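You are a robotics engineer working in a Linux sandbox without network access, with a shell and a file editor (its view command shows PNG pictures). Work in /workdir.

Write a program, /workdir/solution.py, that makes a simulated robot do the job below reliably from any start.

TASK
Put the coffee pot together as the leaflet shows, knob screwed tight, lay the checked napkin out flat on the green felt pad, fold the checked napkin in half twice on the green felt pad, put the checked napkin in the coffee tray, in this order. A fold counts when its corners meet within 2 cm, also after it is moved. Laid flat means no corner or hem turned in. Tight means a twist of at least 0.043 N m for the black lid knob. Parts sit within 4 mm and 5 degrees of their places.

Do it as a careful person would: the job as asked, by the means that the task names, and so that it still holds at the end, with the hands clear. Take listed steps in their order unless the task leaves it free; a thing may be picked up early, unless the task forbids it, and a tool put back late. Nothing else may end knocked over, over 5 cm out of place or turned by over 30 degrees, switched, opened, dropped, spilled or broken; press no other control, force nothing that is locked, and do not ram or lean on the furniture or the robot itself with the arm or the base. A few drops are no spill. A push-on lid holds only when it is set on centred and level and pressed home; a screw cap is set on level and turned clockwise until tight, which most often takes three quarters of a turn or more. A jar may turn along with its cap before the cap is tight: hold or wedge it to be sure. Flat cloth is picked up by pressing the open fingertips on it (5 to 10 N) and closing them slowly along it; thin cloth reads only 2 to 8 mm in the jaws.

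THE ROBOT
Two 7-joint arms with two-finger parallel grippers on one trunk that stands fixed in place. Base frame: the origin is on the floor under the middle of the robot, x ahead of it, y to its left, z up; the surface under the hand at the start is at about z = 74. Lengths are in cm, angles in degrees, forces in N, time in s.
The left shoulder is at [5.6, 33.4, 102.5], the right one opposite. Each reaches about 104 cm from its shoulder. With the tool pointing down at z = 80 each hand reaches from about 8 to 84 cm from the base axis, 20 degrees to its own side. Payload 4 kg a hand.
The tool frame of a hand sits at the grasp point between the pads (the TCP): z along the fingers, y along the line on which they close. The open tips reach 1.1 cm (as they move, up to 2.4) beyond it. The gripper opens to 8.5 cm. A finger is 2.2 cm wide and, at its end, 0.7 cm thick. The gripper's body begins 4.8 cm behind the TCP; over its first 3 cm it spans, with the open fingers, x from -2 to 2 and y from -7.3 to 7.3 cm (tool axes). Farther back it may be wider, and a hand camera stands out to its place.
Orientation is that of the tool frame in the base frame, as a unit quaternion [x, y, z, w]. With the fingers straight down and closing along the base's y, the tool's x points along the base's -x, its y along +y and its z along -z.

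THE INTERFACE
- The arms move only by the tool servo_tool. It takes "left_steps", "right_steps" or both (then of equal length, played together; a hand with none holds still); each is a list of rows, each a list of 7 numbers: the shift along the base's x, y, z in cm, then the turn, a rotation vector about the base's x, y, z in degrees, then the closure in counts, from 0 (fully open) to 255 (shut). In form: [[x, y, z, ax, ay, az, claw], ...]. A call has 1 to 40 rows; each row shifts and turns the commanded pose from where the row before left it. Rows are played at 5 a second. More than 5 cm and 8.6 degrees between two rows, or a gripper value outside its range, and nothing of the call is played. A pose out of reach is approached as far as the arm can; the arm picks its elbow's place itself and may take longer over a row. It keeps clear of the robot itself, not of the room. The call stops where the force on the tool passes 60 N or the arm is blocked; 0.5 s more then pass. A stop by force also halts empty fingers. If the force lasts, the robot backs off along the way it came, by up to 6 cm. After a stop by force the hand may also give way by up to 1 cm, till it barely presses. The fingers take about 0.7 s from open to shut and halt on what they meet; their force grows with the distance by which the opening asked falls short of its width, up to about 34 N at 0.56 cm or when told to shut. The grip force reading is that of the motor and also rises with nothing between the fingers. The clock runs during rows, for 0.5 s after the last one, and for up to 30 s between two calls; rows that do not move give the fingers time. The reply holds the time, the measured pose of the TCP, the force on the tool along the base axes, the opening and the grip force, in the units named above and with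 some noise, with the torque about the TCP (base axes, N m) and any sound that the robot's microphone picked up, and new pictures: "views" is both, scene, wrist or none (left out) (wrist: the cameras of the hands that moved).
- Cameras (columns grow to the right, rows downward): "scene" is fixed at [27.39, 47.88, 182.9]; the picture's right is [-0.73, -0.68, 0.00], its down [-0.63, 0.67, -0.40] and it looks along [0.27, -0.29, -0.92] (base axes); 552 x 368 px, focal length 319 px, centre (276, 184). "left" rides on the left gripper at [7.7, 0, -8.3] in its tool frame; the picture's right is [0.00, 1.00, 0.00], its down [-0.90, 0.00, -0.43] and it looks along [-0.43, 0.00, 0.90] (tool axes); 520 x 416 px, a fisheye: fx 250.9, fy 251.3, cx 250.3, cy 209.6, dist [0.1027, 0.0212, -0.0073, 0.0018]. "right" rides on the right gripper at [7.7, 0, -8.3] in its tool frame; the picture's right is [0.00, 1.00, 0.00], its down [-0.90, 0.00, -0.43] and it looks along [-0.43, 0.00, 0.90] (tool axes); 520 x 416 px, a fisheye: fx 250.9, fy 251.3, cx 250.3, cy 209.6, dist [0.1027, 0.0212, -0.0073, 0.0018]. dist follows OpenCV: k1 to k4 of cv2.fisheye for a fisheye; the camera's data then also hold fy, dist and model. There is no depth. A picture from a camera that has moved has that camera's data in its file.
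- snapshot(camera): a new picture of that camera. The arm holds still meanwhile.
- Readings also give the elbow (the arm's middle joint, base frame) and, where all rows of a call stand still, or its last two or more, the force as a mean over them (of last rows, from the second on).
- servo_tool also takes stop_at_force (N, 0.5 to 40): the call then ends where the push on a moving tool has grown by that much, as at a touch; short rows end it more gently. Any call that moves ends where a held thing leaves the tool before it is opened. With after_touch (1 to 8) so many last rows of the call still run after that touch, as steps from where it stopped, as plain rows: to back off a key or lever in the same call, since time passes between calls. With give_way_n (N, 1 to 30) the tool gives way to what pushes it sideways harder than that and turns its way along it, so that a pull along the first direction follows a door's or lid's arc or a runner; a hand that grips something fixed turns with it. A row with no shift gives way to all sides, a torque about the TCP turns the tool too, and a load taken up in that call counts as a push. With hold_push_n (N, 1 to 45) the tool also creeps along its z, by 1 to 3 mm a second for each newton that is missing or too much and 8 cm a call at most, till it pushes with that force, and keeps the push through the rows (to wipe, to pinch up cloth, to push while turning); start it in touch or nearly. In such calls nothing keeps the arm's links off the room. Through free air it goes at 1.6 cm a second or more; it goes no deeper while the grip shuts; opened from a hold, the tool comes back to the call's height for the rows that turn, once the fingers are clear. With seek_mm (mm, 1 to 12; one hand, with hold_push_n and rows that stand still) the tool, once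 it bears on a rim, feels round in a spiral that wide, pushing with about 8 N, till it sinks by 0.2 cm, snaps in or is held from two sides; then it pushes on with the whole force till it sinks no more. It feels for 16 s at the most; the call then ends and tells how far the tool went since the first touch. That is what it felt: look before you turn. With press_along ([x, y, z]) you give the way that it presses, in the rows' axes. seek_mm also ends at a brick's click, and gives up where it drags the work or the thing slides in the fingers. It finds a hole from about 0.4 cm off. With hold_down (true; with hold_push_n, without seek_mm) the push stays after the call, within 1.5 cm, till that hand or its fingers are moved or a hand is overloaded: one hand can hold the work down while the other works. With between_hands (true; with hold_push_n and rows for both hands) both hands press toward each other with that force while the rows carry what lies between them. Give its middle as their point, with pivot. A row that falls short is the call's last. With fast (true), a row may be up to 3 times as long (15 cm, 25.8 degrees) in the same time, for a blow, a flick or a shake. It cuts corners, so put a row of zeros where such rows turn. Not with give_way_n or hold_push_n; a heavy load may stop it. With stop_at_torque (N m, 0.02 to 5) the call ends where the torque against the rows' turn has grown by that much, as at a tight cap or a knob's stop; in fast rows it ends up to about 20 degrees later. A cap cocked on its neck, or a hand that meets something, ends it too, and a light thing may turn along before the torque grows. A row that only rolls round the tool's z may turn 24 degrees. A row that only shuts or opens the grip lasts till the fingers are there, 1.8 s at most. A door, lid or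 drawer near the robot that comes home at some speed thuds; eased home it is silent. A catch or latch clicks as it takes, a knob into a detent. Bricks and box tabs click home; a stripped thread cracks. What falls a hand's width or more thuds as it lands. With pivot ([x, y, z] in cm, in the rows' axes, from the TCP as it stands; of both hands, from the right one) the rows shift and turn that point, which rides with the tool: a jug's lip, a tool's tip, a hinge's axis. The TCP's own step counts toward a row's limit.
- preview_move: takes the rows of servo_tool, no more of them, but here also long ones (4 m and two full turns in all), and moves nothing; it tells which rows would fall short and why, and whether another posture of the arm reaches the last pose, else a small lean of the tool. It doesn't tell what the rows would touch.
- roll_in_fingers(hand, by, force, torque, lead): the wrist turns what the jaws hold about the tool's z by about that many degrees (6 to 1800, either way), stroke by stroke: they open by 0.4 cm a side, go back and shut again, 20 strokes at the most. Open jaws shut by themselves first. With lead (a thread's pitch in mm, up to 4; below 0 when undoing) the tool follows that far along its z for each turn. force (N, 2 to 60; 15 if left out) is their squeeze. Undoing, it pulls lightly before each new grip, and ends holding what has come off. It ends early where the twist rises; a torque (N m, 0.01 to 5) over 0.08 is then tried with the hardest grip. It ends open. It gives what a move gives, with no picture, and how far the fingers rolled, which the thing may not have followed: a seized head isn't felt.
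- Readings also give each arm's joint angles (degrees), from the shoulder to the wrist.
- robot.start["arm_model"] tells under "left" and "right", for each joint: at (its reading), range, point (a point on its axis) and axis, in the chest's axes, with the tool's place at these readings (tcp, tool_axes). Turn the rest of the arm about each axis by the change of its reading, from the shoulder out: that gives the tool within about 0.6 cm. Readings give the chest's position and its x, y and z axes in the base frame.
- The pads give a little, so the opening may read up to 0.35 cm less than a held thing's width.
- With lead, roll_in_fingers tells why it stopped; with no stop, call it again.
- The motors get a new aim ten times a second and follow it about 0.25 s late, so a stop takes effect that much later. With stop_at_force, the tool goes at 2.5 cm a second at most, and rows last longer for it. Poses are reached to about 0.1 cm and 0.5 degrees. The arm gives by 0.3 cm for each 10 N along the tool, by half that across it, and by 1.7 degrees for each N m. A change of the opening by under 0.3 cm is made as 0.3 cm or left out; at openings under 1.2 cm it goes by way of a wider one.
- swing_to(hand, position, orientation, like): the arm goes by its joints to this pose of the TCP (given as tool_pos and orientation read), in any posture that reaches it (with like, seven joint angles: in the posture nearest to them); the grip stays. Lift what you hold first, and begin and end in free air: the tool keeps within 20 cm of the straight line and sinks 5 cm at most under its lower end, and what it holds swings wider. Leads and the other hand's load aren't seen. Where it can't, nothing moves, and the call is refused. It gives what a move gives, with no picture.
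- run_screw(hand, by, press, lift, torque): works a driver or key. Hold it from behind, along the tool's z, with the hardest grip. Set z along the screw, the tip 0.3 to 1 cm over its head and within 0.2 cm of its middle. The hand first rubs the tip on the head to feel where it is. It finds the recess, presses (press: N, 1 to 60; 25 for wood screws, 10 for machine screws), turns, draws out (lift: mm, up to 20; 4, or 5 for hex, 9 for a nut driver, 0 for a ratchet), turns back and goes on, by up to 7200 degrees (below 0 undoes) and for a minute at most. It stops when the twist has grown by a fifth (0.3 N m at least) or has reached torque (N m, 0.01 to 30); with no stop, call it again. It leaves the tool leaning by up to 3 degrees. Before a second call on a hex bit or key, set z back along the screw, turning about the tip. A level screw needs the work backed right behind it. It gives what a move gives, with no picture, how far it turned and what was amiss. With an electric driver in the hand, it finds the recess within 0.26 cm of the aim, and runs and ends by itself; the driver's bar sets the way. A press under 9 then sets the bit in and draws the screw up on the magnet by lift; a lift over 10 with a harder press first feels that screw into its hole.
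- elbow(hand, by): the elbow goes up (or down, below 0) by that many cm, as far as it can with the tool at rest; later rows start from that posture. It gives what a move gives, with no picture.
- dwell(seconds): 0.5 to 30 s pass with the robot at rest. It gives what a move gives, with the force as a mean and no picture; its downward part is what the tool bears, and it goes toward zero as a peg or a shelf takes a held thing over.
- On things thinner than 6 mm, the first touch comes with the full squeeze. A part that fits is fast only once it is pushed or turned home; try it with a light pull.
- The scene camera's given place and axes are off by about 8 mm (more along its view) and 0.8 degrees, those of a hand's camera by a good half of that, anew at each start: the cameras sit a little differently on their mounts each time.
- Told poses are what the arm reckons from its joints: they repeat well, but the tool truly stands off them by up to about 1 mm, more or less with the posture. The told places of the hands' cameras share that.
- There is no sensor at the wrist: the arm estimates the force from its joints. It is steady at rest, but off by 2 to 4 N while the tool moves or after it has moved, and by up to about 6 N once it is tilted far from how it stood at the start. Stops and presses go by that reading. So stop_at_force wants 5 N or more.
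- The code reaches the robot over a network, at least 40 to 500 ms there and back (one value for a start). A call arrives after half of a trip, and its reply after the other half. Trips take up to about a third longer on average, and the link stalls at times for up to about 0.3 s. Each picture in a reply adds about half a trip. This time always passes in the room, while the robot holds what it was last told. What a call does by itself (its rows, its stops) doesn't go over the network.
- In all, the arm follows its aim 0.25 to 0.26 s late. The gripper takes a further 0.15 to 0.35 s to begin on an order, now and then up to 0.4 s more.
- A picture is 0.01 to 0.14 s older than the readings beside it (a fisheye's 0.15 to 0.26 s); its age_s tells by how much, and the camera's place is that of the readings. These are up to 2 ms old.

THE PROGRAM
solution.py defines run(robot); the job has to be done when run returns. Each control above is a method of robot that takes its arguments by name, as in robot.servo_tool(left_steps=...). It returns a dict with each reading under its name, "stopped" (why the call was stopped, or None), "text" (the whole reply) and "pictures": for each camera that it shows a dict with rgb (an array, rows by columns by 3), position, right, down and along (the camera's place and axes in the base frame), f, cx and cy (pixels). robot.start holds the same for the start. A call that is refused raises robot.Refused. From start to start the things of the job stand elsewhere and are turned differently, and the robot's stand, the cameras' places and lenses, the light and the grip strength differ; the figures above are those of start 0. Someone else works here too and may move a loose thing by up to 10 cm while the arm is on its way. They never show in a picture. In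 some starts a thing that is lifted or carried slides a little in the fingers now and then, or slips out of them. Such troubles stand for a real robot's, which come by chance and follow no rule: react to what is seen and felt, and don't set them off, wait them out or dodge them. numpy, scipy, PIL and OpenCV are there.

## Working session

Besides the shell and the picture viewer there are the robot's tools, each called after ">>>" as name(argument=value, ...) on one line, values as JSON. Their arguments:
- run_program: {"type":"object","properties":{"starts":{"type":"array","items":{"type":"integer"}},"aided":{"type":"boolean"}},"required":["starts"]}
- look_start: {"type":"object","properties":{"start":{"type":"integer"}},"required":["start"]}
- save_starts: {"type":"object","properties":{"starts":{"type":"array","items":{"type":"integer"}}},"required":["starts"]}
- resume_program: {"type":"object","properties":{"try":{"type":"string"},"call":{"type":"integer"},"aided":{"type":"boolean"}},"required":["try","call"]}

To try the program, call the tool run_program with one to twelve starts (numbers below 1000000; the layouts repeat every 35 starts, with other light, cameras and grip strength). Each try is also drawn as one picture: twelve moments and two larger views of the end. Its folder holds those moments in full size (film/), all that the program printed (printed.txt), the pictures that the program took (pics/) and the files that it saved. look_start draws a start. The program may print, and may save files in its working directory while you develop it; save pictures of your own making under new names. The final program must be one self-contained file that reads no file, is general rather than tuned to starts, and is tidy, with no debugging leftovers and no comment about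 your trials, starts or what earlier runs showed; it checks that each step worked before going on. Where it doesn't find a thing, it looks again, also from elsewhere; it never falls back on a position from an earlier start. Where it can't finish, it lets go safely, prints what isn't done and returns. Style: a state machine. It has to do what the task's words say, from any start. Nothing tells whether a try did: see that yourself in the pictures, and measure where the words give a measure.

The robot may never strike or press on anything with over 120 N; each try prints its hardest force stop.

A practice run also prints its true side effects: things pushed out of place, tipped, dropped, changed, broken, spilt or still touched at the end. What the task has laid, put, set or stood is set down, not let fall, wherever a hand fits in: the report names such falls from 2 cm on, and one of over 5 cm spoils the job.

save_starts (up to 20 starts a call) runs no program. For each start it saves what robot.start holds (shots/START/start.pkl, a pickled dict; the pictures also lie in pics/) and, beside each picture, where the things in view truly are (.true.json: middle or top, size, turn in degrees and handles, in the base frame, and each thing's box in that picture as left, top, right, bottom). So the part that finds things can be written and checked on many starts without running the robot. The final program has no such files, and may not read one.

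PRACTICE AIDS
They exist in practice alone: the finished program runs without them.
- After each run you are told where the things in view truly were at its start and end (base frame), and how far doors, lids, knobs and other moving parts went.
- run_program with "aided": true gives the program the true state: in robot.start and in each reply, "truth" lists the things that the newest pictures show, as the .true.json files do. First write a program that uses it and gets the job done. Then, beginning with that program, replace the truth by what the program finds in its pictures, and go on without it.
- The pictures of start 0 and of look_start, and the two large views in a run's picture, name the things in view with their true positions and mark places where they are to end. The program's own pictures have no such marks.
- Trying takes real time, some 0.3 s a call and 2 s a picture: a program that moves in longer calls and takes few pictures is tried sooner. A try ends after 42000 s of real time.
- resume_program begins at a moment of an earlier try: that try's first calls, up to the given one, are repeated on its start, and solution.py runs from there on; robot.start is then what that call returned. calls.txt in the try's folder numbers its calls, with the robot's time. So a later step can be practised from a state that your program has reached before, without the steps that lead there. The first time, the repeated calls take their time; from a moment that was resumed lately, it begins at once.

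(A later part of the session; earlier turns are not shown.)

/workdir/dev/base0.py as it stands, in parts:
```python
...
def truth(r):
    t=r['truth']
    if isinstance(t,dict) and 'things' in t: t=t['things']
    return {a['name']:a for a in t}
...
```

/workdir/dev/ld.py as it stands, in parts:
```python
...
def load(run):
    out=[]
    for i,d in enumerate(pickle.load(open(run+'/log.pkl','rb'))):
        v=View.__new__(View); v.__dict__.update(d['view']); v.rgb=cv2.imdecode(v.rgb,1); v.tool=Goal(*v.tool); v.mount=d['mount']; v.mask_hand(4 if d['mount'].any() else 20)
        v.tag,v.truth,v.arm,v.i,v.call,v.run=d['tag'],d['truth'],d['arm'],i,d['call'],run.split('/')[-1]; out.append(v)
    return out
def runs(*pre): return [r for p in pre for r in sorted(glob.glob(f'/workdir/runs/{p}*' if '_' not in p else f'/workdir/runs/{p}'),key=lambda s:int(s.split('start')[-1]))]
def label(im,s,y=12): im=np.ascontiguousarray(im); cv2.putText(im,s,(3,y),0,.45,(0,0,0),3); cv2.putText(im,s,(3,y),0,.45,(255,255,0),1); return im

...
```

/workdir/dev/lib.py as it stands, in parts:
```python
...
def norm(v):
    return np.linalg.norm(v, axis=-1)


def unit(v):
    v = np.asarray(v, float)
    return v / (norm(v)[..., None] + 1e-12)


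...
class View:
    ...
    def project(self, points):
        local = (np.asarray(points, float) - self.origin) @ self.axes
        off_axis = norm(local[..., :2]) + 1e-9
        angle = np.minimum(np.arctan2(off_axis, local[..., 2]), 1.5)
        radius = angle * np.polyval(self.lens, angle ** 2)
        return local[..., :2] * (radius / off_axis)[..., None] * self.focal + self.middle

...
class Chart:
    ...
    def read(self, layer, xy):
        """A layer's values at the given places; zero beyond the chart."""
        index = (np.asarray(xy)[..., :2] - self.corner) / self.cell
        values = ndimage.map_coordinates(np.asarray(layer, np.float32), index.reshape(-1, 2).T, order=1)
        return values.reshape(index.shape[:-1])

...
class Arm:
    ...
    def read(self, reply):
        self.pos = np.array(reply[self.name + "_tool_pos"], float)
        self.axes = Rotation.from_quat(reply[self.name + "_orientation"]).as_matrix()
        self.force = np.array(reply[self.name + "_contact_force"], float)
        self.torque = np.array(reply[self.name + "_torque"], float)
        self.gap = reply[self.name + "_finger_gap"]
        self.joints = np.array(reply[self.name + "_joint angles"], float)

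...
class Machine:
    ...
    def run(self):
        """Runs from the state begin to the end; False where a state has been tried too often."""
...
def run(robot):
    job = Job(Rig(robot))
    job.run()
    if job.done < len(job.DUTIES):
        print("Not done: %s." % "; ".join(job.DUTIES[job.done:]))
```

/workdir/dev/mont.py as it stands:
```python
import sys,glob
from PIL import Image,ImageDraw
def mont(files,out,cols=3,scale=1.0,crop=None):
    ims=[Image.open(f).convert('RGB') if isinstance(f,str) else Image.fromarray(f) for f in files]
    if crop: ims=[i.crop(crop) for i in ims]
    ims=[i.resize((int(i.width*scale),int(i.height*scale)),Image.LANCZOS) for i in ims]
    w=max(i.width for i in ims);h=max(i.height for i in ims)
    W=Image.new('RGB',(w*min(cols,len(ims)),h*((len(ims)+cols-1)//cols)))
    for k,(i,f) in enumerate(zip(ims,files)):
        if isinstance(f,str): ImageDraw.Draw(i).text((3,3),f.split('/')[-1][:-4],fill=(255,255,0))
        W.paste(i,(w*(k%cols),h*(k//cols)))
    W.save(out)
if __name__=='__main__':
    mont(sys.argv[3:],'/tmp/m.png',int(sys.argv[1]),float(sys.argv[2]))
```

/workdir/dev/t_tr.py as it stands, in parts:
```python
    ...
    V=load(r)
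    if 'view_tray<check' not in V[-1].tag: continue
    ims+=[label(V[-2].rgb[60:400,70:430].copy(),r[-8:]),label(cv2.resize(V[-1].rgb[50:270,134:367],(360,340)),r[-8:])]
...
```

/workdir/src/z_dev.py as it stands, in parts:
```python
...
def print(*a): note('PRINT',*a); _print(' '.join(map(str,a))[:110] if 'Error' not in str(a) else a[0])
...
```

```bash
cd /workdir/dev; cat t_st.py; cat t_fo.py; ls ../ ; ls ../tries 2>/dev/null | tail -20; cat ld.py | head -60
```

```text
import sys,re,glob,numpy as np
np.set_printoptions(precision=1,suppress=True,linewidth=200,floatmode='fixed',sign=' ')
def A(m): return np.array([float(x) for x in re.findall(r'-?\d+\.?\d*',m)])
def C(l): return A(re.findall(r'\[\[.*?\]\]',l)[-1]).reshape(-1,3)
F=sys.argv[1]
for d in sorted(sum([glob.glob('../runs/%s_start*'%r) for r in sys.argv[2:]],[]),key=lambda s:(s.split('_')[0],int(s.split('start')[1]))):
    L=[l for l in open(d+'/log.txt') if re.search(r'\] (TRIAL|FOLD|TRAY|drift|astray)',l)]
    for k,l in enumerate(L):
        if 'TRIAL in' not in l: continue
        f=[x for x in L[:k] if 'FOLD' in x][-1]; S={}
        if F not in f: continue
        for j,x in enumerate(L[k:]):
            w=x.split()
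            if w[1]=='drift': continue
            S[w[2] if w[1]=='TRIAL' else 'after']=x
            if w[2]=='top': dr=np.r_[[A(re.findall(r'drift (.*)',y)[0]) for y in L[k+j-2:k+j]]]
            if w[1]!='TRIAL': break
        if 'out' not in S: continue
        c={t:C(x) for t,x in S.items()}; o=np.argsort(c['in'][:,0]); n,fa=o[:2],o[2:]
        ends=A(re.findall(r'\[\[.*?\]\]',L[k-1])[1]).reshape(2,2); far=A(re.findall(r'\[\[.*?\]\]',S['top'])[0]).reshape(2,2)
        if F=='FOLD1':
            N=lambda t:c[t][n].mean(0)[:2]; G=lambda t:c[t][fa].mean(0)[:2]
            print(d[8:].replace('_start','/').ljust(7),'near-end',N('in')-ends[1],'grip',N('shut')-N('in'),'far-est',G('top')-far[1],'slid',G('down')-G('top'),'down-est',N('down')-far[1],'rel',N('out')-N('down')-G('out')+G('down'),'=',N('out')-G('out'),dr[:,0])
        else:
            n=n[np.argsort(-c['in'][n,1])]; fa=fa[np.argsort(-c['in'][fa,1])]
            print(d[8:].replace('_start','/').ljust(7),'near-end',(c['shut'][n,:2]-ends).ravel(),'far-est',(c['top'][fa,:2]-far).ravel(),'slid',(c['down']-c['top'])[fa,0],'out-est',(c['out'][n,:2]-far).ravel(),dr[:,0])
import sys,re,glob,numpy as np
np.set_printoptions(precision=1,suppress=True,linewidth=200,floatmode='fixed',sign=' ')
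def C(l):
    m=re.findall(r'\[\[.*?\]\]',l)[-1]; return np.array([float(x) for x in re.findall(r'-?\d+\.?\d*',m)]).reshape(-1,3)
sp=lambda c:'%.1f'%np.linalg.norm(c[:,None]-c,axis=-1).max()
A={'L':[],'R':[],'2':[]}
for d in sorted(sum([glob.glob('../runs/%s_start*'%r) for r in sys.argv[1:]],[]),key=lambda s:(s.split('_')[0],int(s.split('start')[1]))):
    L=[l for l in open(d+'/log.txt') if re.search(r'\] (TRIAL|FOLD|TRAY)',l)]
    out=d[8:].replace('_start','/').ljust(7)
    for k,l in enumerate(L):
        if 'TRIAL in' not in l: continue
        c0=C(L[k-1]); n=L[k-1].split()[1]; S={}
        for x in L[k+1:]:
            w=x.split(); S[w[2] if w[1]=='TRIAL' else 'after']=x
            if w[1]!='TRIAL': break
        if 'after' not in S or 'shut' not in S: continue
        o=np.argsort(c0[:,0]); near,far=o[:2],o[2:]; c=C(S['after']); g=re.findall(r'shut \[(.*?)\]',S['shut'])[0].replace(' ','')
        if n=='FOLD0' and 'down' in S:
            near=near[np.argsort(-c0[near,1])]; far=far[np.argsort(-c0[far,1])]
            for j,s in enumerate('LR'): e=c[near[j]]-c[far[j]]; A[s].append(e); out+=f' {s}{e}'
        elif n=='FOLD1' and 'down' in S:
            e=c[near].mean(0)-c[far].mean(0); A['2'].append(e)
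            out+=f' | g{g} n{c[near[0]]-c[near[1]]} f{c[far[0]]-c[far[1]]} d{e} ={sp(c)}'
        elif n=='FOLD2':
            out+=' | g'+g.split(',')[1]+' '+' '.join(sp(C(S[t])) for t in('shut','towed','low','after') if t in S)
        else: out+=' miss'
    print(out)
for k,v in A.items(): print(k,np.median(v,0),np.std(v,0))
__pycache__
dev
pics
runs
shots
solution.py
src
start0
import pickle,glob,sys
sys.path.insert(0,'/workdir/dev')
import builtins; builtins.note=lambda *a:None
from lib import *
import lib
from mont import mont
np.set_printoptions(precision=2,suppress=True,linewidth=200)
def load(run):
    out=[]
    for i,d in enumerate(pickle.load(open(run+'/log.pkl','rb'))):
        v=View.__new__(View); v.__dict__.update(d['view']); v.rgb=cv2.imdecode(v.rgb,1); v.tool=Goal(*v.tool); v.mount=d['mount']; v.mask_hand(4 if d['mount'].any() else 20)
        v.tag,v.truth,v.arm,v.i,v.call,v.run=d['tag'],d['truth'],d['arm'],i,d['call'],run.split('/')[-1]; out.append(v)
    return out
def runs(*pre): return [r for p in pre for r in sorted(glob.glob(f'/workdir/runs/{p}*' if '_' not in p else f'/workdir/runs/{p}'),key=lambda s:int(s.split('start')[-1]))]
def label(im,s,y=12): im=np.ascontiguousarray(im); cv2.putText(im,s,(3,y),0,.45,(0,0,0),3); cv2.putText(im,s,(3,y),0,.45,(255,255,0),1); return im

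def loadcal(run):
    V=load(run); M=pickle.load(open('/workdir/dev/mounts.pkl','rb'))
    for v in V:
        if not v.mount.any(): v.remount(M[run.split('start')[-1],v.arm][0]); v.mask_hand(4)
    return V
def disp(a): return np.ascontiguousarray(np.clip(a,0,255).astype(np.uint8)[::-1,::-1])
```

```bash
cd /workdir/dev; cat > t_hm.py <<'E'
import sys,re,glob,numpy as np
np.set_printoptions(precision=1,suppress=True,linewidth=200,floatmode='fixed',sign=' ')
def A(m): return np.array([float(x) for x in re.findall(r'-?\d+\.?\d*',m)])
def C(l): return A(re.findall(r'\[\[.*?\]\]',l)[-1]).reshape(-1,3)
sp=lambda c:np.linalg.norm(c[:,None]-c,axis=-1).max()
R=[]
for d in sorted(sum([glob.glob('../runs/%s_start*'%r) for r in sys.argv[1:]],[]),key=lambda s:(s.split('_')[0],int(s.split('start')[1]))):
    L=[l for l in open(d+'/log.txt') if re.search(r'\] (FOLD|TRAY)',l)]
    for k,l in enumerate(L):
        if 'FOLD2' in l and 'FOLD2' not in L[k-1]:
            h=A(re.findall(r'hems (\[.*?\])',l)[0]); m=A(re.findall(r'miss (\[.*?\] [\d.]+)',l)[0]); c=C(l)
            t=[x for x in L[k:] if 'TRAY' in x or 'FOLD0' in x]
            tt=sp(C(t[0].split('Rectangle')[0])) if t and 'TRAY' in t[0] else np.nan
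            R.append((sp(c),d[8:].replace('_start','/').ljust(7),h,m,np.ptp(c,axis=0),tt))
for r in sorted(R,key=lambda r:r[0]): print('%.1f'%r[0],*r[1:5],'%.1f'%r[5])
E
python3 t_hm.py 074 075 079
```

```text
0.8 079/52  [ 15.4  15.6  15.8  15.7] [ 0.6  0.2  0.6  0.1  0.9] [ 0.2  0.7  0.5] 0.9
0.8 079/48  [ 15.3  15.3  15.6  15.8] [ 0.1  0.3  0.1  0.4  0.2] [ 0.3  0.4  0.7] 1.4
0.9 074/45  [ 15.6  15.2  15.6  15.8] [ 0.2  0.5  0.1  0.5  0.1] [ 0.7  0.3  0.5] 1.6
0.9 074/50  [ 15.1  15.4  15.6  16.0] [ 0.3  0.1  0.3  0.4  0.3] [ 0.5  0.7  0.4] 1.8
1.0 074/3   [ 16.0  16.0  16.1  16.1] [ 0.2  0.4  0.3  0.5  0.3] [ 0.7  0.3  0.7] 1.6
1.0 074/44  [ 15.7  16.0  16.2  16.2] [ 0.3  0.3  0.6  0.5  0.2] [ 0.6  0.9  0.4] 0.9
1.0 075/16  [ 15.5  15.8  15.9  15.8] [ 0.2  0.2  0.5  0.2  0.3] [ 1.0  0.5  0.1] 0.9
1.0 074/4   [ 15.6  15.6  16.4  16.1] [ 0.1  0.2  0.2  0.6  0.4] [ 0.7  0.9  0.6] 1.7
1.0 079/39  [ 15.5  15.5  16.0  15.7] [ 0.4  0.2  0.3  0.3  0.2] [ 0.7  0.8  0.5] 1.1
1.1 074/5   [ 15.8  15.6  15.7  16.0] [ 0.6  0.5  0.3  0.2  0.3] [ 0.8  0.2  0.8] 1.5
1.1 074/2   [ 15.6  15.8  15.7  16.1] [ 0.5  0.5  0.3  0.5  0.3] [ 1.0  1.0  0.1] 1.5
1.1 074/0   [ 15.4  14.9  15.4  16.0] [ 0.2  0.4  0.0  0.5  0.3] [ 0.7  0.7  0.9] 6.8
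1.2 079/38  [ 16.2  17.1  15.8  15.9] [ 0.3  0.2  1.2  0.1  0.2] [ 0.5  1.2  0.1] 1.9
1.2 075/35  [ 15.6  15.8  16.0  15.9] [ 0.1  0.5  0.5  0.3  0.3] [ 0.9  0.8  0.8] 0.9
1.3 079/53  [ 15.5  15.9  15.8  15.5] [ 0.1  0.4  0.5  0.5  0.1] [ 0.4  1.2  0.3] 1.7
1.3 075/18  [ 15.6  16.0  15.6  15.9] [ 0.1  0.8  0.3  0.4  0.2] [ 1.2  0.7  0.5] 1.7
1.4 074/1   [ 15.1  15.7  15.6  15.9] [ 0.1  0.3  0.2  0.4  0.4] [ 1.1  0.6  0.8] 1.8
1.4 079/49  [ 15.6  16.4  15.9  15.7] [ 0.4  0.3  0.4  0.4  0.2] [ 0.5  1.0  0.9] 1.6
1.5 074/47  [ 15.6  16.3  16.1  16.5] [ 0.2  0.4  0.7  0.4  0.3] [ 1.0  1.2  0.3] 1.9
1.6 075/42  [ 15.8  16.4  16.0  16.2] [ 0.4  0.9  0.3  0.2  0.4] [ 1.0  1.3  0.4] 1.4
1.6 075/15  [ 15.4  16.1  15.3  15.8] [ 0.2  0.8  0.3  0.3  0.2] [ 1.1  0.5  1.2] 2.5
1.6 079/46  [ 15.7  16.3  15.6  16.2] [ 0.2  0.9  0.1  0.4  0.2] [ 1.3  1.0  0.6] 2.6
1.7 075/19  [ 15.2  15.8  14.6  16.1] [ 0.5  0.5  0.2  0.2  0.3] [ 1.0  0.9  1.4] 1.7
1.8 075/8   [ 15.2  15.9  15.0  16.2] [ 0.3  0.6  0.4  0.2  0.5] [ 1.1  0.5  1.3] 1.6
2.0 075/17  [ 15.9  16.2  16.1  15.8] [ 0.3  0.4  0.4  0.6  0.3] [ 1.4  1.3  0.4] 0.9
2.1 075/11  [ 15.6  15.8  15.4  16.0] [ 0.3  0.8  0.5  0.3  0.8] [ 1.4  1.2  1.4] 2.8
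2.2 079/43  [ 14.9  16.2  14.6  15.7] [ 0.1  0.7  0.4  0.3  0.4] [ 1.7  1.0  1.4] 3.4
2.2 075/13  [ 15.7  16.0  16.3  17.0] [ 0.4  0.7  0.5  0.3  0.5] [ 0.8  2.1  0.4] nan
2.4 074/6   [ 15.8  17.1  16.4  16.4] [ 0.3  0.4  1.5  0.4  0.2] [ 0.4  2.4  0.2] nan
20.4 075/41  [ 15.2  17.5  16.1  17.6] [ 0.2  0.5  0.3  0.6  0.3] [  9.7  17.9   0.4] nan
```

```bash
cd /workdir/dev; python3 -c "
from ld import *
for r in ['079_start52','079_start46']:
    V=load('../runs/'+r); print(V[-1].truth['checked napkin'])
"; ls ../runs/079_start46; grep TRAY ../runs/07[459]*/log.txt | cut -c1-60,200-420
```

```text
{'name': 'checked napkin', 'centre': [73.4, -29.7, 74.8], 'corners': [[65.5, -22.1, 74.7], [65.4, -37.1, 77.0], [80.6, -37.8, 74.9], [81.2, -22.7, 75.3]], 'top_z': 77.0, 'own_corners': [[80.8, -22.6, 74.9], [80.9, -22.6, 75.2], [81.2, -22.7, 75.3], [81.0, -23.3, 75.4]], 'lies_open': 0.25}
{'name': 'checked napkin', 'centre': [87.6, -32.8, 75.8], 'corners': [[89.1, -22.6, 74.6], [77.1, -30.3, 75.9], [85.7, -43.3, 75.6], [97.7, -35.6, 76.0]], 'top_z': 78.4, 'own_corners': [[89.1, -23.4, 75.7], [90.9, -24.4, 75.3], [89.1, -22.6, 74.6], [89.4, -23.1, 75.3]], 'lies_open': 0.25}
calls.txt
film
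film.png
log.pkl
log.txt
pics
printed.txt
solution.py
../runs/074_start0/log.txt:[637|1229] TRAY 6.83 [[ 86.2 -23.58614731]), yaw=-10.696510314941406, size=array([16.2640686 , 16.51955032]))
../runs/074_start1/log.txt:[545|1123] TRAY 1.78 [[ 93.3 -21.464737]), yaw=15.478638648986816, size=array([15.92156315, 16.38637543]))
../runs/074_start2/log.txt:[726|1488] TRAY 1.49 [[ 93.4 -26.247604]), yaw=32.275672912597656, size=array([15.60594177, 16.84747505]))
../runs/074_start3/log.txt:[593|1259] TRAY 1.59 [[ 84.5 -47.39620209]), yaw=-9.462326049804688, size=array([16.30015755, 16.4234581 ]))
../runs/074_start4/log.txt:[554|1159] TRAY 1.69 [[ 92.3 -31.632622]), yaw=38.991031646728516, size=array([14.55113697, 16.72186279]))
../runs/074_start44/log.txt:[537|1169] TRAY 0.92 [[ 85.8 -33.6174202 ]), yaw=4.236386299133301, size=array([16.37181091, 16.53248215]))
../runs/074_start45/log.txt:[446|976] TRAY 1.63 [[ 93.9 -26.508072]), yaw=28.61046600341797, size=array([16.14928818, 16.30491447]))
../runs/074_start47/log.txt:[576|1257] TRAY 1.89 [[ 93.6 -32.19641685]), yaw=7.765172481536865, size=array([16.58515167, 16.77430534]))
../runs/074_start5/log.txt:[406|883] TRAY 1.49 [[101.5 -31.135182]), yaw=28.61039161682129, size=array([14.9880724 , 16.47251129]))
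../runs/074_start50/log.txt:[628|1428] TRAY 1.79 [[ 89.  -26.27640343]), yaw=15.642181396484375, size=array([14.9297905 , 16.51869392]))
../runs/075_start11/log.txt:[788|1550] TRAY 0.91 2.75 [[ 90., -33.27080917]), yaw=22.750978469848633, size=array([16.46563339, 15.47947979]))
../runs/075_start15/log.txt:[711|1334] TRAY 0.90 2.54 [[ 96., -19.75208282]), yaw=7.666796684265137, size=array([16.74130249, 16.44970131]))
../runs/075_start16/log.txt:[526|967] TRAY 0.97 0.87 [[ 91.3 -28.47446823]), yaw=4.467158794403076, size=array([16.45922279, 16.61577415]))
../runs/075_start17/log.txt:[524|921] TRAY 0.95 0.91 [[ 80.1 -30.36860275]), yaw=0.6510668396949768, size=array([16.65574455, 16.46143723]))
../runs/075_start18/log.txt:[527|972] TRAY 0.94 1.75 [[ 92.2 -19.95626259]), yaw=-14.036270141601562, size=array([16.88047981, 16.58943939]))
../runs/075_start19/log.txt:[468|849] TRAY 0.95 1.71 [[ 85.7 -19.94239235]), yaw=27.474458694458008, size=array([16.52885056, 15.99652004]))
../runs/075_start35/log.txt:[567|1142] TRAY 0.97 0.93 [[93. ]), yaw=-11.611480712890625, size=array([16.60714722, 16.00935936]))
../runs/075_start42/log.txt:[540|1063] TRAY 0.97 1.44 [[ 81., -17.98060226]), yaw=5.4923224449157715, size=array([16.51900291, 16.22038078]))
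../runs/075_start8/log.txt:[466|877] TRAY 0.94 1.61 [[ 96.4 -27.40875244]), yaw=-19.259307861328125, size=array([16.82373619, 15.7403698 ]))
../runs/079_start38/log.txt:[427|828] TRAY 0.92 1.91 [[ 86.136.7225914 ]), yaw=-21.037513732910156, size=array([17.4679203 , 16.90791512]))
../runs/079_start39/log.txt:[485|927] TRAY 0.89 1.08 [[ 81.3 -29.5923996 ]), yaw=22.93208885192871, size=array([16.26924133, 16.20017052]))
../runs/079_start43/log.txt:[677|1217] TRAY 0.86 3.37 [[ 96., -28.59308624]), yaw=-18.778053283691406, size=array([17.35718727, 15.93134594]))
../runs/079_start46/log.txt:[561|965] TRAY 0.73 2.64 [[ 89.1 -32.0098114 ]), yaw=41.987213134765625, size=array([11.94102478, 16.52343369]))
../runs/079_start48/log.txt:[900|1816] TRAY 0.99 1.36 [[ 81.-20.59247971]), yaw=-1.0050888061523438, size=array([16.98686409, 15.94491386]))
../runs/079_start49/log.txt:[737|1364] TRAY 0.92 1.64 [[ 86.-38.75997162]), yaw=-7.90716552734375, size=array([16.74344444, 16.52471352]))
../runs/079_start52/log.txt:[736|1383] TRAY 0.97 0.88 [[ 80., -30.15330887]), yaw=0.0, size=array([16.34999466, 16.04999733]))
../runs/079_start53/log.txt:[902|1581] TRAY 0.96 1.72 [[ 90.-19.30112457]), yaw=-15.945175170898438, size=array([16.38023376, 16.02999306]))
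```

```bash
cd /workdir/dev; python3 t_fo.py 075 079 | sed 's/.*| g[0-9.,]* n/n/' | cut -c1-150; cat > t_tz.py <<'E'
import sys,re,glob,numpy as np
np.set_printoptions(precision=1,suppress=True,linewidth=200,floatmode='fixed',sign=' ')
def A(m): return np.array([float(x) for x in re.findall(r'-?\d+\.?\d*',m)])
def C(l): return A(re.findall(r'\[\[.*?\]\]',l)[-1]).reshape(-1,3)
sp=lambda c:np.linalg.norm(c[:,None]-c,axis=-1).max()
for d in sorted(sum([glob.glob('../runs/%s_start*'%r) for r in sys.argv[1:]],[]),key=lambda s:(s.split('_')[0],int(s.split('start')[1]))):
    L=[l for l in open(d+'/log.txt') if re.search(r'\] (FOLD|TRAY)',l)]
    for k,l in enumerate(L):
        if 'TRAY' in l and 'FOLD2' in L[k-1]:
            c0=C(L[k-1]); c=C(l.split('Rectangle')[0]); o=np.argsort(c0[:,2]); ctr=A(l.split('Rectangle')[1])[:2]
            u=c[:,:2].mean(0)-ctr; u/=np.linalg.norm(u); v=np.array([-u[1],u[0]])
            u0=np.array([1,-1])/2**.5; v0=np.array([-u0[1],u0[0]])
            f=lambda c,u,v:((c[o,:2]-c[:,:2].mean(0))@u,(c[o,:2]-c[:,:2].mean(0))@v,c[o,2]-74.5)
            print(d[8:].replace('_start','/').ljust(7),'%.1f'%sp(c0),*f(c0,u0,v0),'-> %.1f'%sp(c),*f(c,u,v))
E
python3 t_tz.py 075 079
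```

```text
n[-0.8 -0.1  0.3] f[-0.4 -0.1  0.0] d[-0.5 -0.4  1.2] =1.8 | g0.52 1.8 1.5 1.5 1.6
n[ 1.2  0.6 -0.5] f[-0.6 -0.1 -0.3] d[ 0.5  0.8  1.0] =2.1 | g0.4 3.2 3.1 3.0 2.8
n[ 0.7  2.1 -0.4] f[-0.1 -1.4 -0.1] d[ 0.4  0.0  0.2] =2.2
075/14  L[-2.3  1.2 -1.0] R[-0.2  1.0  0.4]
n[ 0.7  0.0 -0.9] f[-0.1  0.3 -0.4] d[-0.7 -0.4  0.5] =1.6 | g0.37 1.3 1.9 1.9 2.5
n[ 0.9  0.0  0.0] f[-0.5 -0.5  0.0] d[ 0.3 -0.2  0.1] =1.0 | g0.36 1.3 1.3 1.2 0.9
n[ 0.5  0.7  0.1] f[-1.3  0.0  0.0] d[ 0.5  0.9  0.3] =2.0 | g0.28 1.7 1.3 1.4 0.9
n[ 0.1 -0.1 -0.3] f[-0.4  0.2 -0.1] d[-1.0 -0.6  0.3] =1.3 | g0.35 1.1 1.5 1.5 1.7
n[-1.0 -0.2  0.1] f[-0.5 -0.4 -0.3] d[-0.0  0.6  1.2] =1.7 | g0.39 2.2 1.9 2.0 1.7
n[ 0.5  0.6  0.8] f[-0.7 -0.5 -0.2] d[ 0.3 -0.2  0.3] =1.2 | g0.27 1.0 0.9 0.9 0.9
n[-9.4 16.9  0.2] f[-0.1  3.6  0.1] d[-5.0  7.6  0.3] =20.4
n[ 0.1 -0.5 -0.1] f[ 0.0  0.4  0.4] d[ 1.0  0.9  0.1] =1.6 | g0.33 1.5 1.1 1.0 1.4
079/36  miss
079/37  L[-0.1  0.4  0.2] R[ 0.4  0.2  0.0]
n[ 0.0  0.1 -0.1] f[-0.5 -0.3  0.0] d[ 0.2 -1.0  0.0] =1.2 | g0.32 1.5 1.7 1.7 1.9
n[ 0.7 -0.6 -0.5] f[-0.2 -0.8  0.0] d[ 0.1  0.0  0.2] =1.0 | g0.45 0.9 1.1 1.1 1.1
079/40  L[ 0.2 -0.1  1.5] R[-0.5 -0.3  0.0]
n[-1.2 -0.7 -0.3] f[ 0.1 -0.3  0.3] d[-1.0 -0.5  1.1] =2.2 | g0.4 1.9 2.2 2.2 3.4
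n[ 0.8  1.0  0.4] f[-0.4 -0.4  0.6] d[-0.7 -0.3  0.0] =1.6 | g0.43 1.8 2.3 2.4 2.6
n[ 0.3 -0.1 -0.1] f[-0.3 -0.3  0.0] d[ 0.0  0.2  0.7] =0.8 | g0.36 0.5 0.8 0.7 1.4
n[ 0.4  0.2 -0.8] f[ 0.1  0.4  0.0] d[-0.2 -0.7  0.5] =1.4 | g0.35 1.3 1.7 1.7 1.6
079/51 
n[ 0.0 -0.7  0.1] f[-0.2  0.2 -0.3] d[ 0.0 -0.2  0.3] =0.8 | g0.31 0.9 0.9 0.9 0.9
n[ 0.1  0.7 -0.3] f[-0.4 -0.1 -0.1] d[ 0.1  0.8  0.1] =1.3 | g0.28 1.3 0.9 0.9 1.7
L [-0.1  0.4  0.6] [ 1.0  0.5  0.5]
R [-0.2 -0.3  0.2] [ 0.9  0.5  0.7]
2 [ 0.0 -0.2  0.3] [ 1.2  1.8  0.4]
075/8   1.9 [ 0.6  0.3 -0.1 -0.8] [-0.2  0.0 -0.2  0.4] [ 0.0  0.0  0.6  1.2] -> 1.6 [ 0.2  0.3  0.1 -0.7] [ 0.6  0.3 -0.2 -0.7] [ 0.1  0.1  0.1  0.6]
075/11  2.1 [-0.8 -0.4  1.1  0.1] [ 0.1 -0.3 -0.1  0.3] [ 0.5  0.7  1.2  1.9] -> 2.8 [ 0.1  0.3  0.3 -0.7] [-1.1 -0.9  0.4  1.5] [ 1.0  1.2  2.1  1.5]
075/15  1.7 [ 0.5 -0.1  0.4 -0.7] [ 0.0 -0.1 -0.3  0.4] [ 0.0  0.3  0.4  1.1] -> 2.5 [ 0.3  0.2  0.3 -0.8] [ 0.7 -0.2  0.5 -1.0] [ 0.1  0.5  0.7  1.5]
075/16  0.9 [ 0.3 -0.3 -0.3  0.3] [ 0.3  0.2  0.1 -0.5] [ 0.2  0.2  0.3  0.4] -> 0.9 [-0.2  0.0 -0.1  0.2] [ 0.5  0.1 -0.4 -0.2] [ 0.4  0.3  0.3  0.5]
075/17  1.7 [-0.8 -0.1  0.1  0.8] [ 0.2 -0.5  0.2  0.2] [ 0.1  0.2  0.5  0.5] -> 0.9 [-0.0  0.5 -0.2 -0.3] [-0.4  0.1  0.1  0.3] [ 0.2  0.3  0.5  0.7]
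075/18  1.4 [ 0.7  0.4 -0.5 -0.5] [-0.3  0.1 -0.0  0.2] [ 0.0  0.0  0.2  0.6] -> 1.7 [ 0.3  0.2 -0.1 -0.4] [ 0.7  0.6 -0.6 -0.7] [ 0.1  0.1  0.2  0.8]
075/19  1.6 [-0.4  0.2  0.6 -0.4] [-0.2 -0.2 -0.2  0.7] [ 0.0  0.2  1.0  1.3] -> 1.7 [ 0.4  0.3  0.1 -0.7] [-0.5  0.3  0.6 -0.4] [ 0.1  0.6  1.4  1.2]
075/35  1.1 [-0.4 -0.2  0.5  0.2] [ 0.4 -0.2  0.1 -0.2] [ 0.0  0.0  0.2  0.8] -> 0.9 [ 0.2  0.1 -0.1 -0.2] [ 0.2 -0.3  0.3 -0.3] [ 0.2  0.4  0.6  0.9]
075/42  1.6 [-0.8  0.5 -0.5  0.7] [-0.1 -0.3  0.2  0.2] [ 0.0  0.3  0.4  0.4] -> 1.4 [ 0.4  0.2 -0.2 -0.4] [-0.5  0.5 -0.3  0.4] [ 0.1  0.9  0.9  0.9]
079/38  1.1 [ 0.5 -0.0 -0.2 -0.2] [ 0.4  0.5 -0.4 -0.4] [ 0.0  0.0  0.0  0.1] -> 1.9 [-0.2 -0.4  0.3  0.3] [ 1.0  0.1 -0.3 -0.8] [ 0.1  0.2  0.2  0.2]
079/39  1.0 [ 0.2 -0.4  0.2 -0.0] [ 0.1 -0.1 -0.5  0.4] [ 0.0  0.0  0.0  0.4] -> 1.1 [-0.0  0.3  0.4 -0.6] [ 0.5 -0.2  0.0 -0.3] [ 0.1  0.1  0.2  0.6]
079/43  2.1 [ 0.6  0.4 -1.2  0.1] [ 0.1 -0.3  0.4 -0.1] [ 0.0  0.3  1.0  1.3] -> 3.4 [ 0.7  0.1 -0.4 -0.4] [ 1.3  1.2 -1.1 -1.4] [ 0.1  0.5  1.1  1.8]
079/46  1.8 [ 0.7 -1.1  0.3  0.1] [-0.1  0.1  0.2 -0.2] [ 0.0  0.1  0.5  0.6] -> 2.6 [ 0.8 -1.1  0.0  0.3] [ 0.5 -1.2  0.5  0.2] [ 0.1  0.8  1.2  0.8]
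079/48  0.7 [ 0.2 -0.3  0.2 -0.1] [-0.1 -0.1 -0.1  0.3] [ 0.0  0.0  0.5  0.6] -> 1.4 [ 0.1  0.1  0.2 -0.4] [ 0.3  0.2 -0.0 -0.5] [ 0.1  0.1  1.0  1.0]
079/49  1.4 [ 0.5  0.1 -0.1 -0.5] [ 0.3  0.0 -0.2 -0.1] [ 0.3  0.3  0.4  1.1] -> 1.6 [-0.2  0.1  0.1 -0.1] [ 0.7  0.3 -0.2 -0.8] [ 0.3  0.3  0.3  1.0]
079/52  0.8 [ 0.1  0.2  0.0 -0.3] [ 0.2 -0.0  0.1 -0.3] [ 0.4  0.7  0.8  0.9] -> 0.9 [ 0.0  0.1 -0.3  0.2] [ 0.3  0.2 -0.4 -0.1] [ 0.4  0.7  0.9  0.8]
079/53  1.3 [ 0.6 -0.5 -0.1 -0.0] [ 0.5 -0.2 -0.3  0.0] [ 0.6  0.6  0.7  0.8] -> 1.7 [-1.0  0.6  0.5 -0.1] [ 0.0  0.0 -0.2  0.1] [ 1.0  0.4  1.0  1.4]
```

```bash
cd /workdir/dev; cat > t_sh.py <<'E'
from ld import *
np.set_printoptions(precision=1,suppress=True,linewidth=220,floatmode='fixed',sign=' ')
import re
ALL=[]
for r in runs(*sys.argv[1:]):
    P=pickle.load(open(r+'/log.pkl','rb')); L=open(r+'/log.txt').read().split('\n')
    if not any('] TRAY' in l for l in L): continue
    st={}; last=None; on=False
    for l in L:
        m=re.search(r' pic (\d+) right',l)
        if m: last=int(m.group(1))
        if '] FOLD2' in l:
            if not on: st={'f':last}
            on=True; st['turn']=last
        if on:
            for w in('in','up','shut','towed','low'):
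                if '] TRIAL '+w+' ' in l: st[w]=last
            if '] TRAY' in l: st['end']=last; break
    o=None; row=[]
    for w in('f','turn','in','shut','towed','low','end'):
        t=P[st[w]]['truth']['checked napkin']; c=np.array(t['own_corners'])
        if o is None: o=np.argsort(c[:,2],kind='stable')
        u=unit(c[:,:2].mean(0)-t['centre'][:2]); v=np.array([-u[1],u[0]])
        d=c[o[2:]].mean(0)-c[o[:2]].mean(0); row.append([d[:2]@u,d[:2]@v,d[2]])
    row=np.array(row); ALL.append(row)
    print(r.split('/')[-1].replace('_start','/').ljust(7),*row)
A=np.array(ALL); print('med    ',*np.median(A,0)); print('dmed                   ',*np.median(np.diff(A,axis=1),0)); print('dstd                   ',*np.std(np.diff(A,axis=1),0))
E
python3 t_sh.py 075 079
```

```text
075/8   [-0.0 -0.6  1.2] [-0.1 -0.9  0.9] [ 0.2 -1.2  1.2] [ 0.5 -0.3  0.2] [ 0.4 -0.4  0.3] [ 0.5 -0.4  0.4] [-0.6 -0.8  0.2]
075/11  [-0.3  0.9  1.0] [-0.3  1.2  1.0] [-0.4  0.4  1.8] [-0.1  2.5  1.1] [-0.1  2.3  0.1] [-0.5  2.1  0.8] [-0.4  1.9  0.7]
075/15  [-0.1 -0.3  0.7] [-0.1 -0.4  0.6] [ 0.0 -0.5  0.5] [ 0.1 -0.4 -0.0] [ 0.2 -0.5  0.0] [ 0.2 -0.5  0.0] [-0.5 -0.5  0.8]
075/16  [ 0.4  0.0  0.1] [ 0.5 -0.0  0.1] [ 0.5  0.1  0.0] [ 0.6  0.0  0.4] [ 0.3 -0.5  0.7] [ 0.3 -0.5  0.6] [ 0.1 -0.6  0.1]
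075/17  [-0.4  1.0  0.3] [-0.3  0.9  0.3] [-0.2  0.8  0.6] [-0.2  0.8  0.3] [-0.4  0.5  0.3] [-0.3  0.5  0.2] [-0.5  0.4  0.3]
075/18  [-0.2 -1.1  0.3] [-0.1 -1.0  0.4] [-0.2 -1.0  0.1] [ 0.1 -0.8 -0.2] [ 0.6 -1.2 -0.0] [ 0.7 -1.0 -0.2] [-0.5 -1.3  0.4]
075/19  [-0.5  0.4  1.2] [-0.4  0.2  1.1] [-0.3 -0.1  1.5] [-0.0  0.3  0.4] [-0.1  0.0  0.3] [-0.1 -0.0  0.2] [-0.7  0.2  1.0]
075/35  [ 0.0  0.8  0.5] [ 0.1  0.6  0.5] [ 0.2  0.5  0.8] [ 0.0  0.6  0.4] [-0.2  0.2  0.1] [-0.2  0.2  0.1] [-0.3  0.1  0.4]
075/42  [-0.4  0.3  0.2] [-0.4  0.2  0.2] [-0.2  0.0  0.6] [-0.3  0.2  0.0] [-0.3  0.2 -0.2] [-0.2  0.2 -0.1] [-0.6  0.1  0.4]
079/38  [ 0.9 -0.5  0.0] [ 0.8 -0.5  0.0] [ 0.8 -0.5 -0.2] [ 1.0 -0.6  0.4] [ 0.8 -0.6  0.8] [ 0.8 -0.7  0.8] [ 0.6 -1.1  0.0]
079/39  [ 0.1  0.1  0.2] [ 0.1  0.1  0.2] [ 0.2 -0.1  0.6] [ 0.2  0.1  0.4] [ 0.1 -0.2  0.2] [ 0.1 -0.3  0.3] [-0.2 -0.3  0.3]
079/43  [-0.3 -1.1  1.1] [-0.2 -1.1  1.0] [-0.2 -2.0  0.8] [ 0.3 -1.5 -0.6] [ 1.4 -1.2 -0.4] [ 1.2 -1.3 -0.2] [-0.7 -2.5  1.1]
079/46  [-0.1  0.4  0.5] [-0.0  0.4  0.5] [ 0.0  0.3  0.5] [-0.1  0.3  0.2] [ 0.1  0.4  0.0] [ 0.0  0.4  0.1] [ 0.1  0.8  0.6]
079/48  [-0.1  0.1  0.7] [-0.2  0.1  0.5] [ 0.2 -0.1  1.1] [ 0.0  0.0  0.2] [ 0.1 -0.2  0.1] [ 0.1 -0.2  0.2] [-0.2 -0.5  0.9]
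079/49  [ 0.3 -0.7  0.5] [ 0.3 -0.6  0.5] [ 0.4 -0.7  0.2] [ 0.6 -0.6  0.2] [ 0.5 -0.8  0.4] [ 0.5 -0.8  0.3] [ 0.1 -1.0  0.4]
079/52  [ 0.1 -0.1  0.3] [ 0.2 -0.2  0.3] [ 0.2 -0.2  0.3] [ 0.3 -0.2  0.2] [ 0.3 -0.5  0.2] [ 0.3 -0.5  0.2] [-0.1 -0.5  0.3]
079/53  [ 0.3 -0.1  0.2] [ 0.3 -0.1  0.2] [ 0.5 -0.1  0.3] [ 0.2 -0.1  0.0] [ 0.1 -0.1  0.2] [ 0.1 -0.1  0.2] [ 0.4 -0.1  0.5]
med     [-0.1  0.0  0.5] [-0.1 -0.0  0.5] [ 0.2 -0.1  0.6] [ 0.1  0.0  0.2] [ 0.1 -0.2  0.2] [ 0.1 -0.3  0.2] [-0.3 -0.5  0.4]
dmed                    [ 0.0 -0.0 -0.0] [ 0.1 -0.1  0.2] [ 0.1  0.1 -0.4] [-0.0 -0.2  0.0] [ 0.0  0.0  0.0] [-0.3 -0.1  0.2]
dstd                    [ 0.1  0.1  0.1] [ 0.1  0.3  0.3] [ 0.2  0.5  0.5] [ 0.3  0.2  0.3] [ 0.1  0.1  0.2] [ 0.5  0.3  0.5]
```

```bash
cd /workdir/runs; for r in 074_start0 075_start8 079_start43; do echo $r; grep -n "over_piece(far\|trail = \|^CREEP" $r/solution.py | cut -c1-220; done; cd ../dev; python3 t_fo.py 074 075 079 | sed 's/ | g[0-9.]* [0-9. ]*$//' | cut -c1-150
```

```text
074_start0
1571:CREEP = (0.2, 0.9)  # by which the upper layers of each fold push on as they settle
1738:        self.bear(self.over_piece(far, (22, 5, 20, 60), (21.5, 17, 70, 75), (17, 14, 95, 75), (13, 12, 130, 65)), step=1.5, rest=2)
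1742:        self.bear(self.over_piece(far, (6, 7, 160, 55), (2.3, 3.5, 175, 50), (0, 1.0, 179, 50)), step=1.0, rest=1)
1746:        rig.move(self.over_piece(far, (12, 22, 100, 45), inside=-4, gap=2.8))
075_start8
1575:CREEP = (0.2, 0.6)  # by which the upper layers of each fold push on as they settle
1750:        self.bear(self.over_piece(far, (22, 5, 20, 60), (21.5, 17, 70, 75), (17, 14, 95, 75), (13, 12, 130, 65)), step=1.5, rest=2)
1754:        self.bear(self.over_piece(far, (6, 7, 160, 55), (2.3, 3.5, 175, 50), (0, 1.0, 179, 50)), step=1.0, rest=1)
1758:        rig.move(self.over_piece(far, (12, 22, 100, 45), inside=-4, gap=2.8))
079_start43
1575:CREEP = (0.2, 0.6)  # by which the upper layers of each fold push on as they settle
1748:        rig, trail = self.rig, (22.3, 20.9)[self.folds]
1750:        self.bear(self.over_piece(far, (trail + 0.5, 5, 20, 60), (trail, 17, 70, 75), (17, 15, 95, 75), (13, 13.3, 125, 65), (8.8, 11.2, 150, 60)),
1755:        self.bear(self.over_piece(far, (4.9, 7.9, 162, 55), (1.9, 4.2, 175, 50), (0, 1.0, 179, 50)), step=1.0, rest=1)
1759:        rig.move(self.over_piece(far, (12, 22, 100, 45), inside=-4, gap=2.8))
074/0   L[-0.3  0.7  0.2] R[-0.9  0.0  0.2] | g0.31,0.19 n[-0.5  0.4 -0.3] f[-0.6  0.1 -0.1] d[-0.2  0.5  0.7] =1.1
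074/1   L[ 0.5 -0.3  1.1] R[ 0.3 -0.2  0.8] | g0.21,0.21 n[ 0.5 -0.4 -0.2] f[-0.5 -0.6  0.6] d[-0.6  0.1  0.4] =1.4
074/2   L[ 0.3 -0.1  0.1] R[-1.0 -0.7  0.6] | g0.32,0.21 n[ 0.7  0.8  0.0] f[-0.3 -0.1  0.0] d[-0.5  0.6 -0.1] =1.1
074/3   L[-1.0  0.7  1.5] R[-0.1  0.4  1.1] | g0.24,0.2 n[ 0.2  0.2  0.1] f[-0.7 -0.3 -0.6] d[-0.1  0.1  0.4] =1.0
074/4   L[-0.5  0.6  1.2] R[ 0.6  0.2  0.6] | g0.41,0.24 n[ 0.2  0.7  0.1] f[-0.7  0.1 -0.6] d[-0.1  0.5  0.0] =1.0
074/5   L[-0.2  0.2  0.3] R[ 0.2 -0.8  1.2] | g0.2,0.2 n[ 0.8  0.0 -0.7] f[-0.1 -0.2  0.0] d[-0.1  0.1  0.4] =1.1
074/6   L[-0.3  0.3  0.0] R[-1.0 -0.1  1.2] | g0.28,0.19 n[ 0.0  0.8  0.0] f[-0.2 -0.2  0.0] d[ 0.3  1.9 -0.2] =2.4
074/7  
074/44  L[ 0.1  1.2  0.2] R[ 0.4  0.0  0.6] | g0.25,0.19 n[ 0.0 -0.3 -0.3] f[-0.6  0.3  0.0] d[ 0.2  0.6  0.2] =1.0
074/45  L[ 0.1  0.1  0.6] R[ 0.1 -0.5  0.3] | g0.2,0.2 n[ 0.1 -0.3 -0.1] f[ 0.0  0.1 -0.2] d[-0.6  0.1  0.4] =0.9
074/47  L[ 0.2  1.1  0.0] R[ 0.4  0.1  0.1] | g0.2,0.2 n[ 0.1  0.4  0.1] f[-1.0  0.1  0.0] d[ 0.3  0.9  0.2] =1.5
074/50  L[ 0.1  0.5  0.3] R[ 0.2  0.0  0.3] | g0.21,0.23 n[ 0.1 -0.3 -0.1] f[-0.4  0.2 -0.1] d[-0.2  0.5  0.3] =0.9
075/8   L[-0.2  0.3  0.3] R[-0.3 -0.5 -0.1] | g0.2,0.2 n[-0.8 -0.1  0.3] f[-0.4 -0.1  0.0] d[-0.5 -0.4  1.2] =1.8
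075/11  L[ 0.0  0.7  0.6] R[-0.1  0.5  1.0] | g0.2,0.2 n[ 1.2  0.6 -0.5] f[-0.6 -0.1 -0.3] d[ 0.5  0.8  1.0] =2.1
075/13  L[-1.6  0.4  0.7] R[-1.7 -0.4 -0.4] | g0.19,0.16 n[ 0.7  2.1 -0.4] f[-0.1 -1.4 -0.1] d[ 0.4  0.0  0.2] =2.2
075/14  L[-2.3  1.2 -1.0] R[-0.2  1.0  0.4]
075/15  L[ 0.3  0.2  0.6] R[-0.3 -0.7  1.3] | g1.04,0.22 n[ 0.7  0.0 -0.9] f[-0.1  0.3 -0.4] d[-0.7 -0.4  0.5] =1.6
075/16  L[-0.1  0.8 -0.2] R[-0.5  0.6  0.3] | g0.21,0.21 n[ 0.9  0.0  0.0] f[-0.5 -0.5  0.0] d[ 0.3 -0.2  0.1] =1.0
075/17  L[ 0.3  1.5  0.5] R[ 1.0  0.5 -0.3] | g0.2,0.2 n[ 0.5  0.7  0.1] f[-1.3  0.0  0.0] d[ 0.5  0.9  0.3] =2.0
075/18  L[ 0.2  0.6  0.0] R[-0.7 -0.1  1.9] | g0.19,0.19 n[ 0.1 -0.1 -0.3] f[-0.4  0.2 -0.1] d[-1.0 -0.6  0.3] =1.3
075/19  L[-0.5  0.5  0.4] R[ 0.2 -0.1  0.1] | g0.21,0.21 n[-1.0 -0.2  0.1] f[-0.5 -0.4 -0.3] d[-0.0  0.6  1.2] =1.7
075/35  L[-0.8  1.4  0.0] R[ 0.6  0.4  0.8] | g0.24,0.19 n[ 0.5  0.6  0.8] f[-0.7 -0.5 -0.2] d[ 0.3 -0.2  0.3] =1.2
075/41  L[-3.3 -0.2  0.6] R[-3.1 -0.3  0.5] | g0.2,0.17 n[-9.4 16.9  0.2] f[-0.1  3.6  0.1] d[-5.0  7.6  0.3] =20.4
075/42  L[-0.7  0.0  0.9] R[ 0.6 -0.5  0.1] | g0.2,0.2 n[ 0.1 -0.5 -0.1] f[ 0.0  0.4  0.4] d[ 1.0  0.9  0.1] =1.6
079/36  miss
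079/37  L[-0.1  0.4  0.2] R[ 0.4  0.2  0.0]
079/38  L[ 0.2 -0.7  1.1] R[-0.1 -0.2  0.0] | g0.21,0.21 n[ 0.0  0.1 -0.1] f[-0.5 -0.3  0.0] d[ 0.2 -1.0  0.0] =1.2
079/39  L[ 0.5  0.0  1.2] R[ 0.8 -0.4  1.2] | g0.2,0.2 n[ 0.7 -0.6 -0.5] f[-0.2 -0.8  0.0] d[ 0.1  0.0  0.2] =1.0
079/40  L[ 0.2 -0.1  1.5] R[-0.5 -0.3  0.0]
079/43  L[ 0.2  0.1  0.9] R[-0.4 -0.3  2.0] | g0.2,0.2 n[-1.2 -0.7 -0.3] f[ 0.1 -0.3  0.3] d[-1.0 -0.5  1.1] =2.2
079/46  L[ 0.4 -0.5  0.6] R[-0.9 -1.0 -0.2] | g0.97,0.19 n[ 0.8  1.0  0.4] f[-0.4 -0.4  0.6] d[-0.7 -0.3  0.0] =1.6
079/48  L[-0.5  0.4  0.0] R[ 0.0 -0.6 -0.2] | g0.21,0.21 n[ 0.3 -0.1 -0.1] f[-0.3 -0.3  0.0] d[ 0.0  0.2  0.7] =0.8
079/49  L[ 1.0  0.0  0.6] R[-0.6 -0.3  1.3] | g0.21,0.21 n[ 0.4  0.2 -0.8] f[ 0.1  0.4  0.0] d[-0.2 -0.7  0.5] =1.4
079/51 
079/52  L[-0.1  0.4  0.8] R[ 0.8 -0.3  0.5] | g0.21,0.21 n[ 0.0 -0.7  0.1] f[-0.2  0.2 -0.3] d[ 0.0 -0.2  0.3] =0.8
079/53  L[-0.3  0.4  0.7] R[ 0.4  0.0 -0.1] | g0.21,0.21 n[ 0.1  0.7 -0.3] f[-0.4 -0.1 -0.1] d[ 0.1  0.8  0.1] =1.3
L [-0.1  0.4  0.6] [ 0.8  0.5  0.5]
R [-0.1 -0.2  0.4] [ 0.8  0.4  0.6]
2 [-0.1  0.1  0.3] [ 1.0  1.5  0.4]
```

```bash
cd /workdir/dev; cat mont.py; cat > t_tq.py <<'E'
from ld import *
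ims=[]
for r in runs(*sys.argv[1:]):
    if '] TRAY' not in open(r+'/log.txt').read(): continue
    V=load(r); v=[v for v in V if 'view_tray<check' in v.tag or 'check' in v.tag][-1]
    t=v.truth['checked napkin']; c=np.array(t['own_corners']); s=norm(c[:,None]-c).max()
    if s>5: continue
    p=v.project(c); m=p.mean(0); Z=4; H=26
    M=np.array([[Z,0,Z*(H-m[0])],[0,Z,Z*(H-m[1])]]); im=cv2.warpAffine(v.rgb,M,(2*H*Z,2*H*Z),flags=cv2.INTER_CUBIC)
    for k,q in enumerate(p[np.argsort(c[:,2])]): cv2.circle(im,tuple(int(x) for x in M@np.r_[q,1]),2,[(0,0,255),(0,255,255),(0,255,0),(255,255,0)][k],-1)
    ims.append((s,label(im,'%s %.1f'%(v.run.replace('_start','/'),s))))
ims.sort(key=lambda a:a[0]); mont([i for _,i in ims],7)
E
python3 t_tq.py 074 075 079
```

```text
import sys,glob
from PIL import Image,ImageDraw
def mont(files,out,cols=3,scale=1.0,crop=None):
    ims=[Image.open(f).convert('RGB') if isinstance(f,str) else Image.fromarray(f) for f in files]
    if crop: ims=[i.crop(crop) for i in ims]
    ims=[i.resize((int(i.width*scale),int(i.height*scale)),Image.LANCZOS) for i in ims]
    w=max(i.width for i in ims);h=max(i.height for i in ims)
    W=Image.new('RGB',(w*min(cols,len(ims)),h*((len(ims)+cols-1)//cols)))
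    for k,(i,f) in enumerate(zip(ims,files)):
        if isinstance(f,str): ImageDraw.Draw(i).text((3,3),f.split('/')[-1][:-4],fill=(255,255,0))
        W.paste(i,(w*(k%cols),h*(k//cols)))
    W.save(out)
if __name__=='__main__':
    mont(sys.argv[3:],'/tmp/m.png',int(sys.argv[1]),float(sys.argv[2]))Traceback (most recent call last):
    format = EXTENSION[ext]
             ~~~~~~~~~^^^^^
KeyError: ''

The above exception was the direct cause of the following exception:

Traceback (most recent call last):
  File "/workdir/dev/t_tq.py", line 12, in <module>
    ims.sort(key=lambda a:a[0]); mont([i for _,i in ims],7)
                                 ~~~~^^^^^^^^^^^^^^^^^^^^^^
  File "/workdir/dev/mont.py", line 12, in mont
    W.save(out)
    ~~~~~~^^^^^
ValueError: unknown file extension: 
```

```bash
cd /workdir/dev; sed -i "s/in ims\],7)/in ims],'o.png',7)/" t_tq.py; python3 t_tq.py 074 075 079
```

```text
(no output)
```

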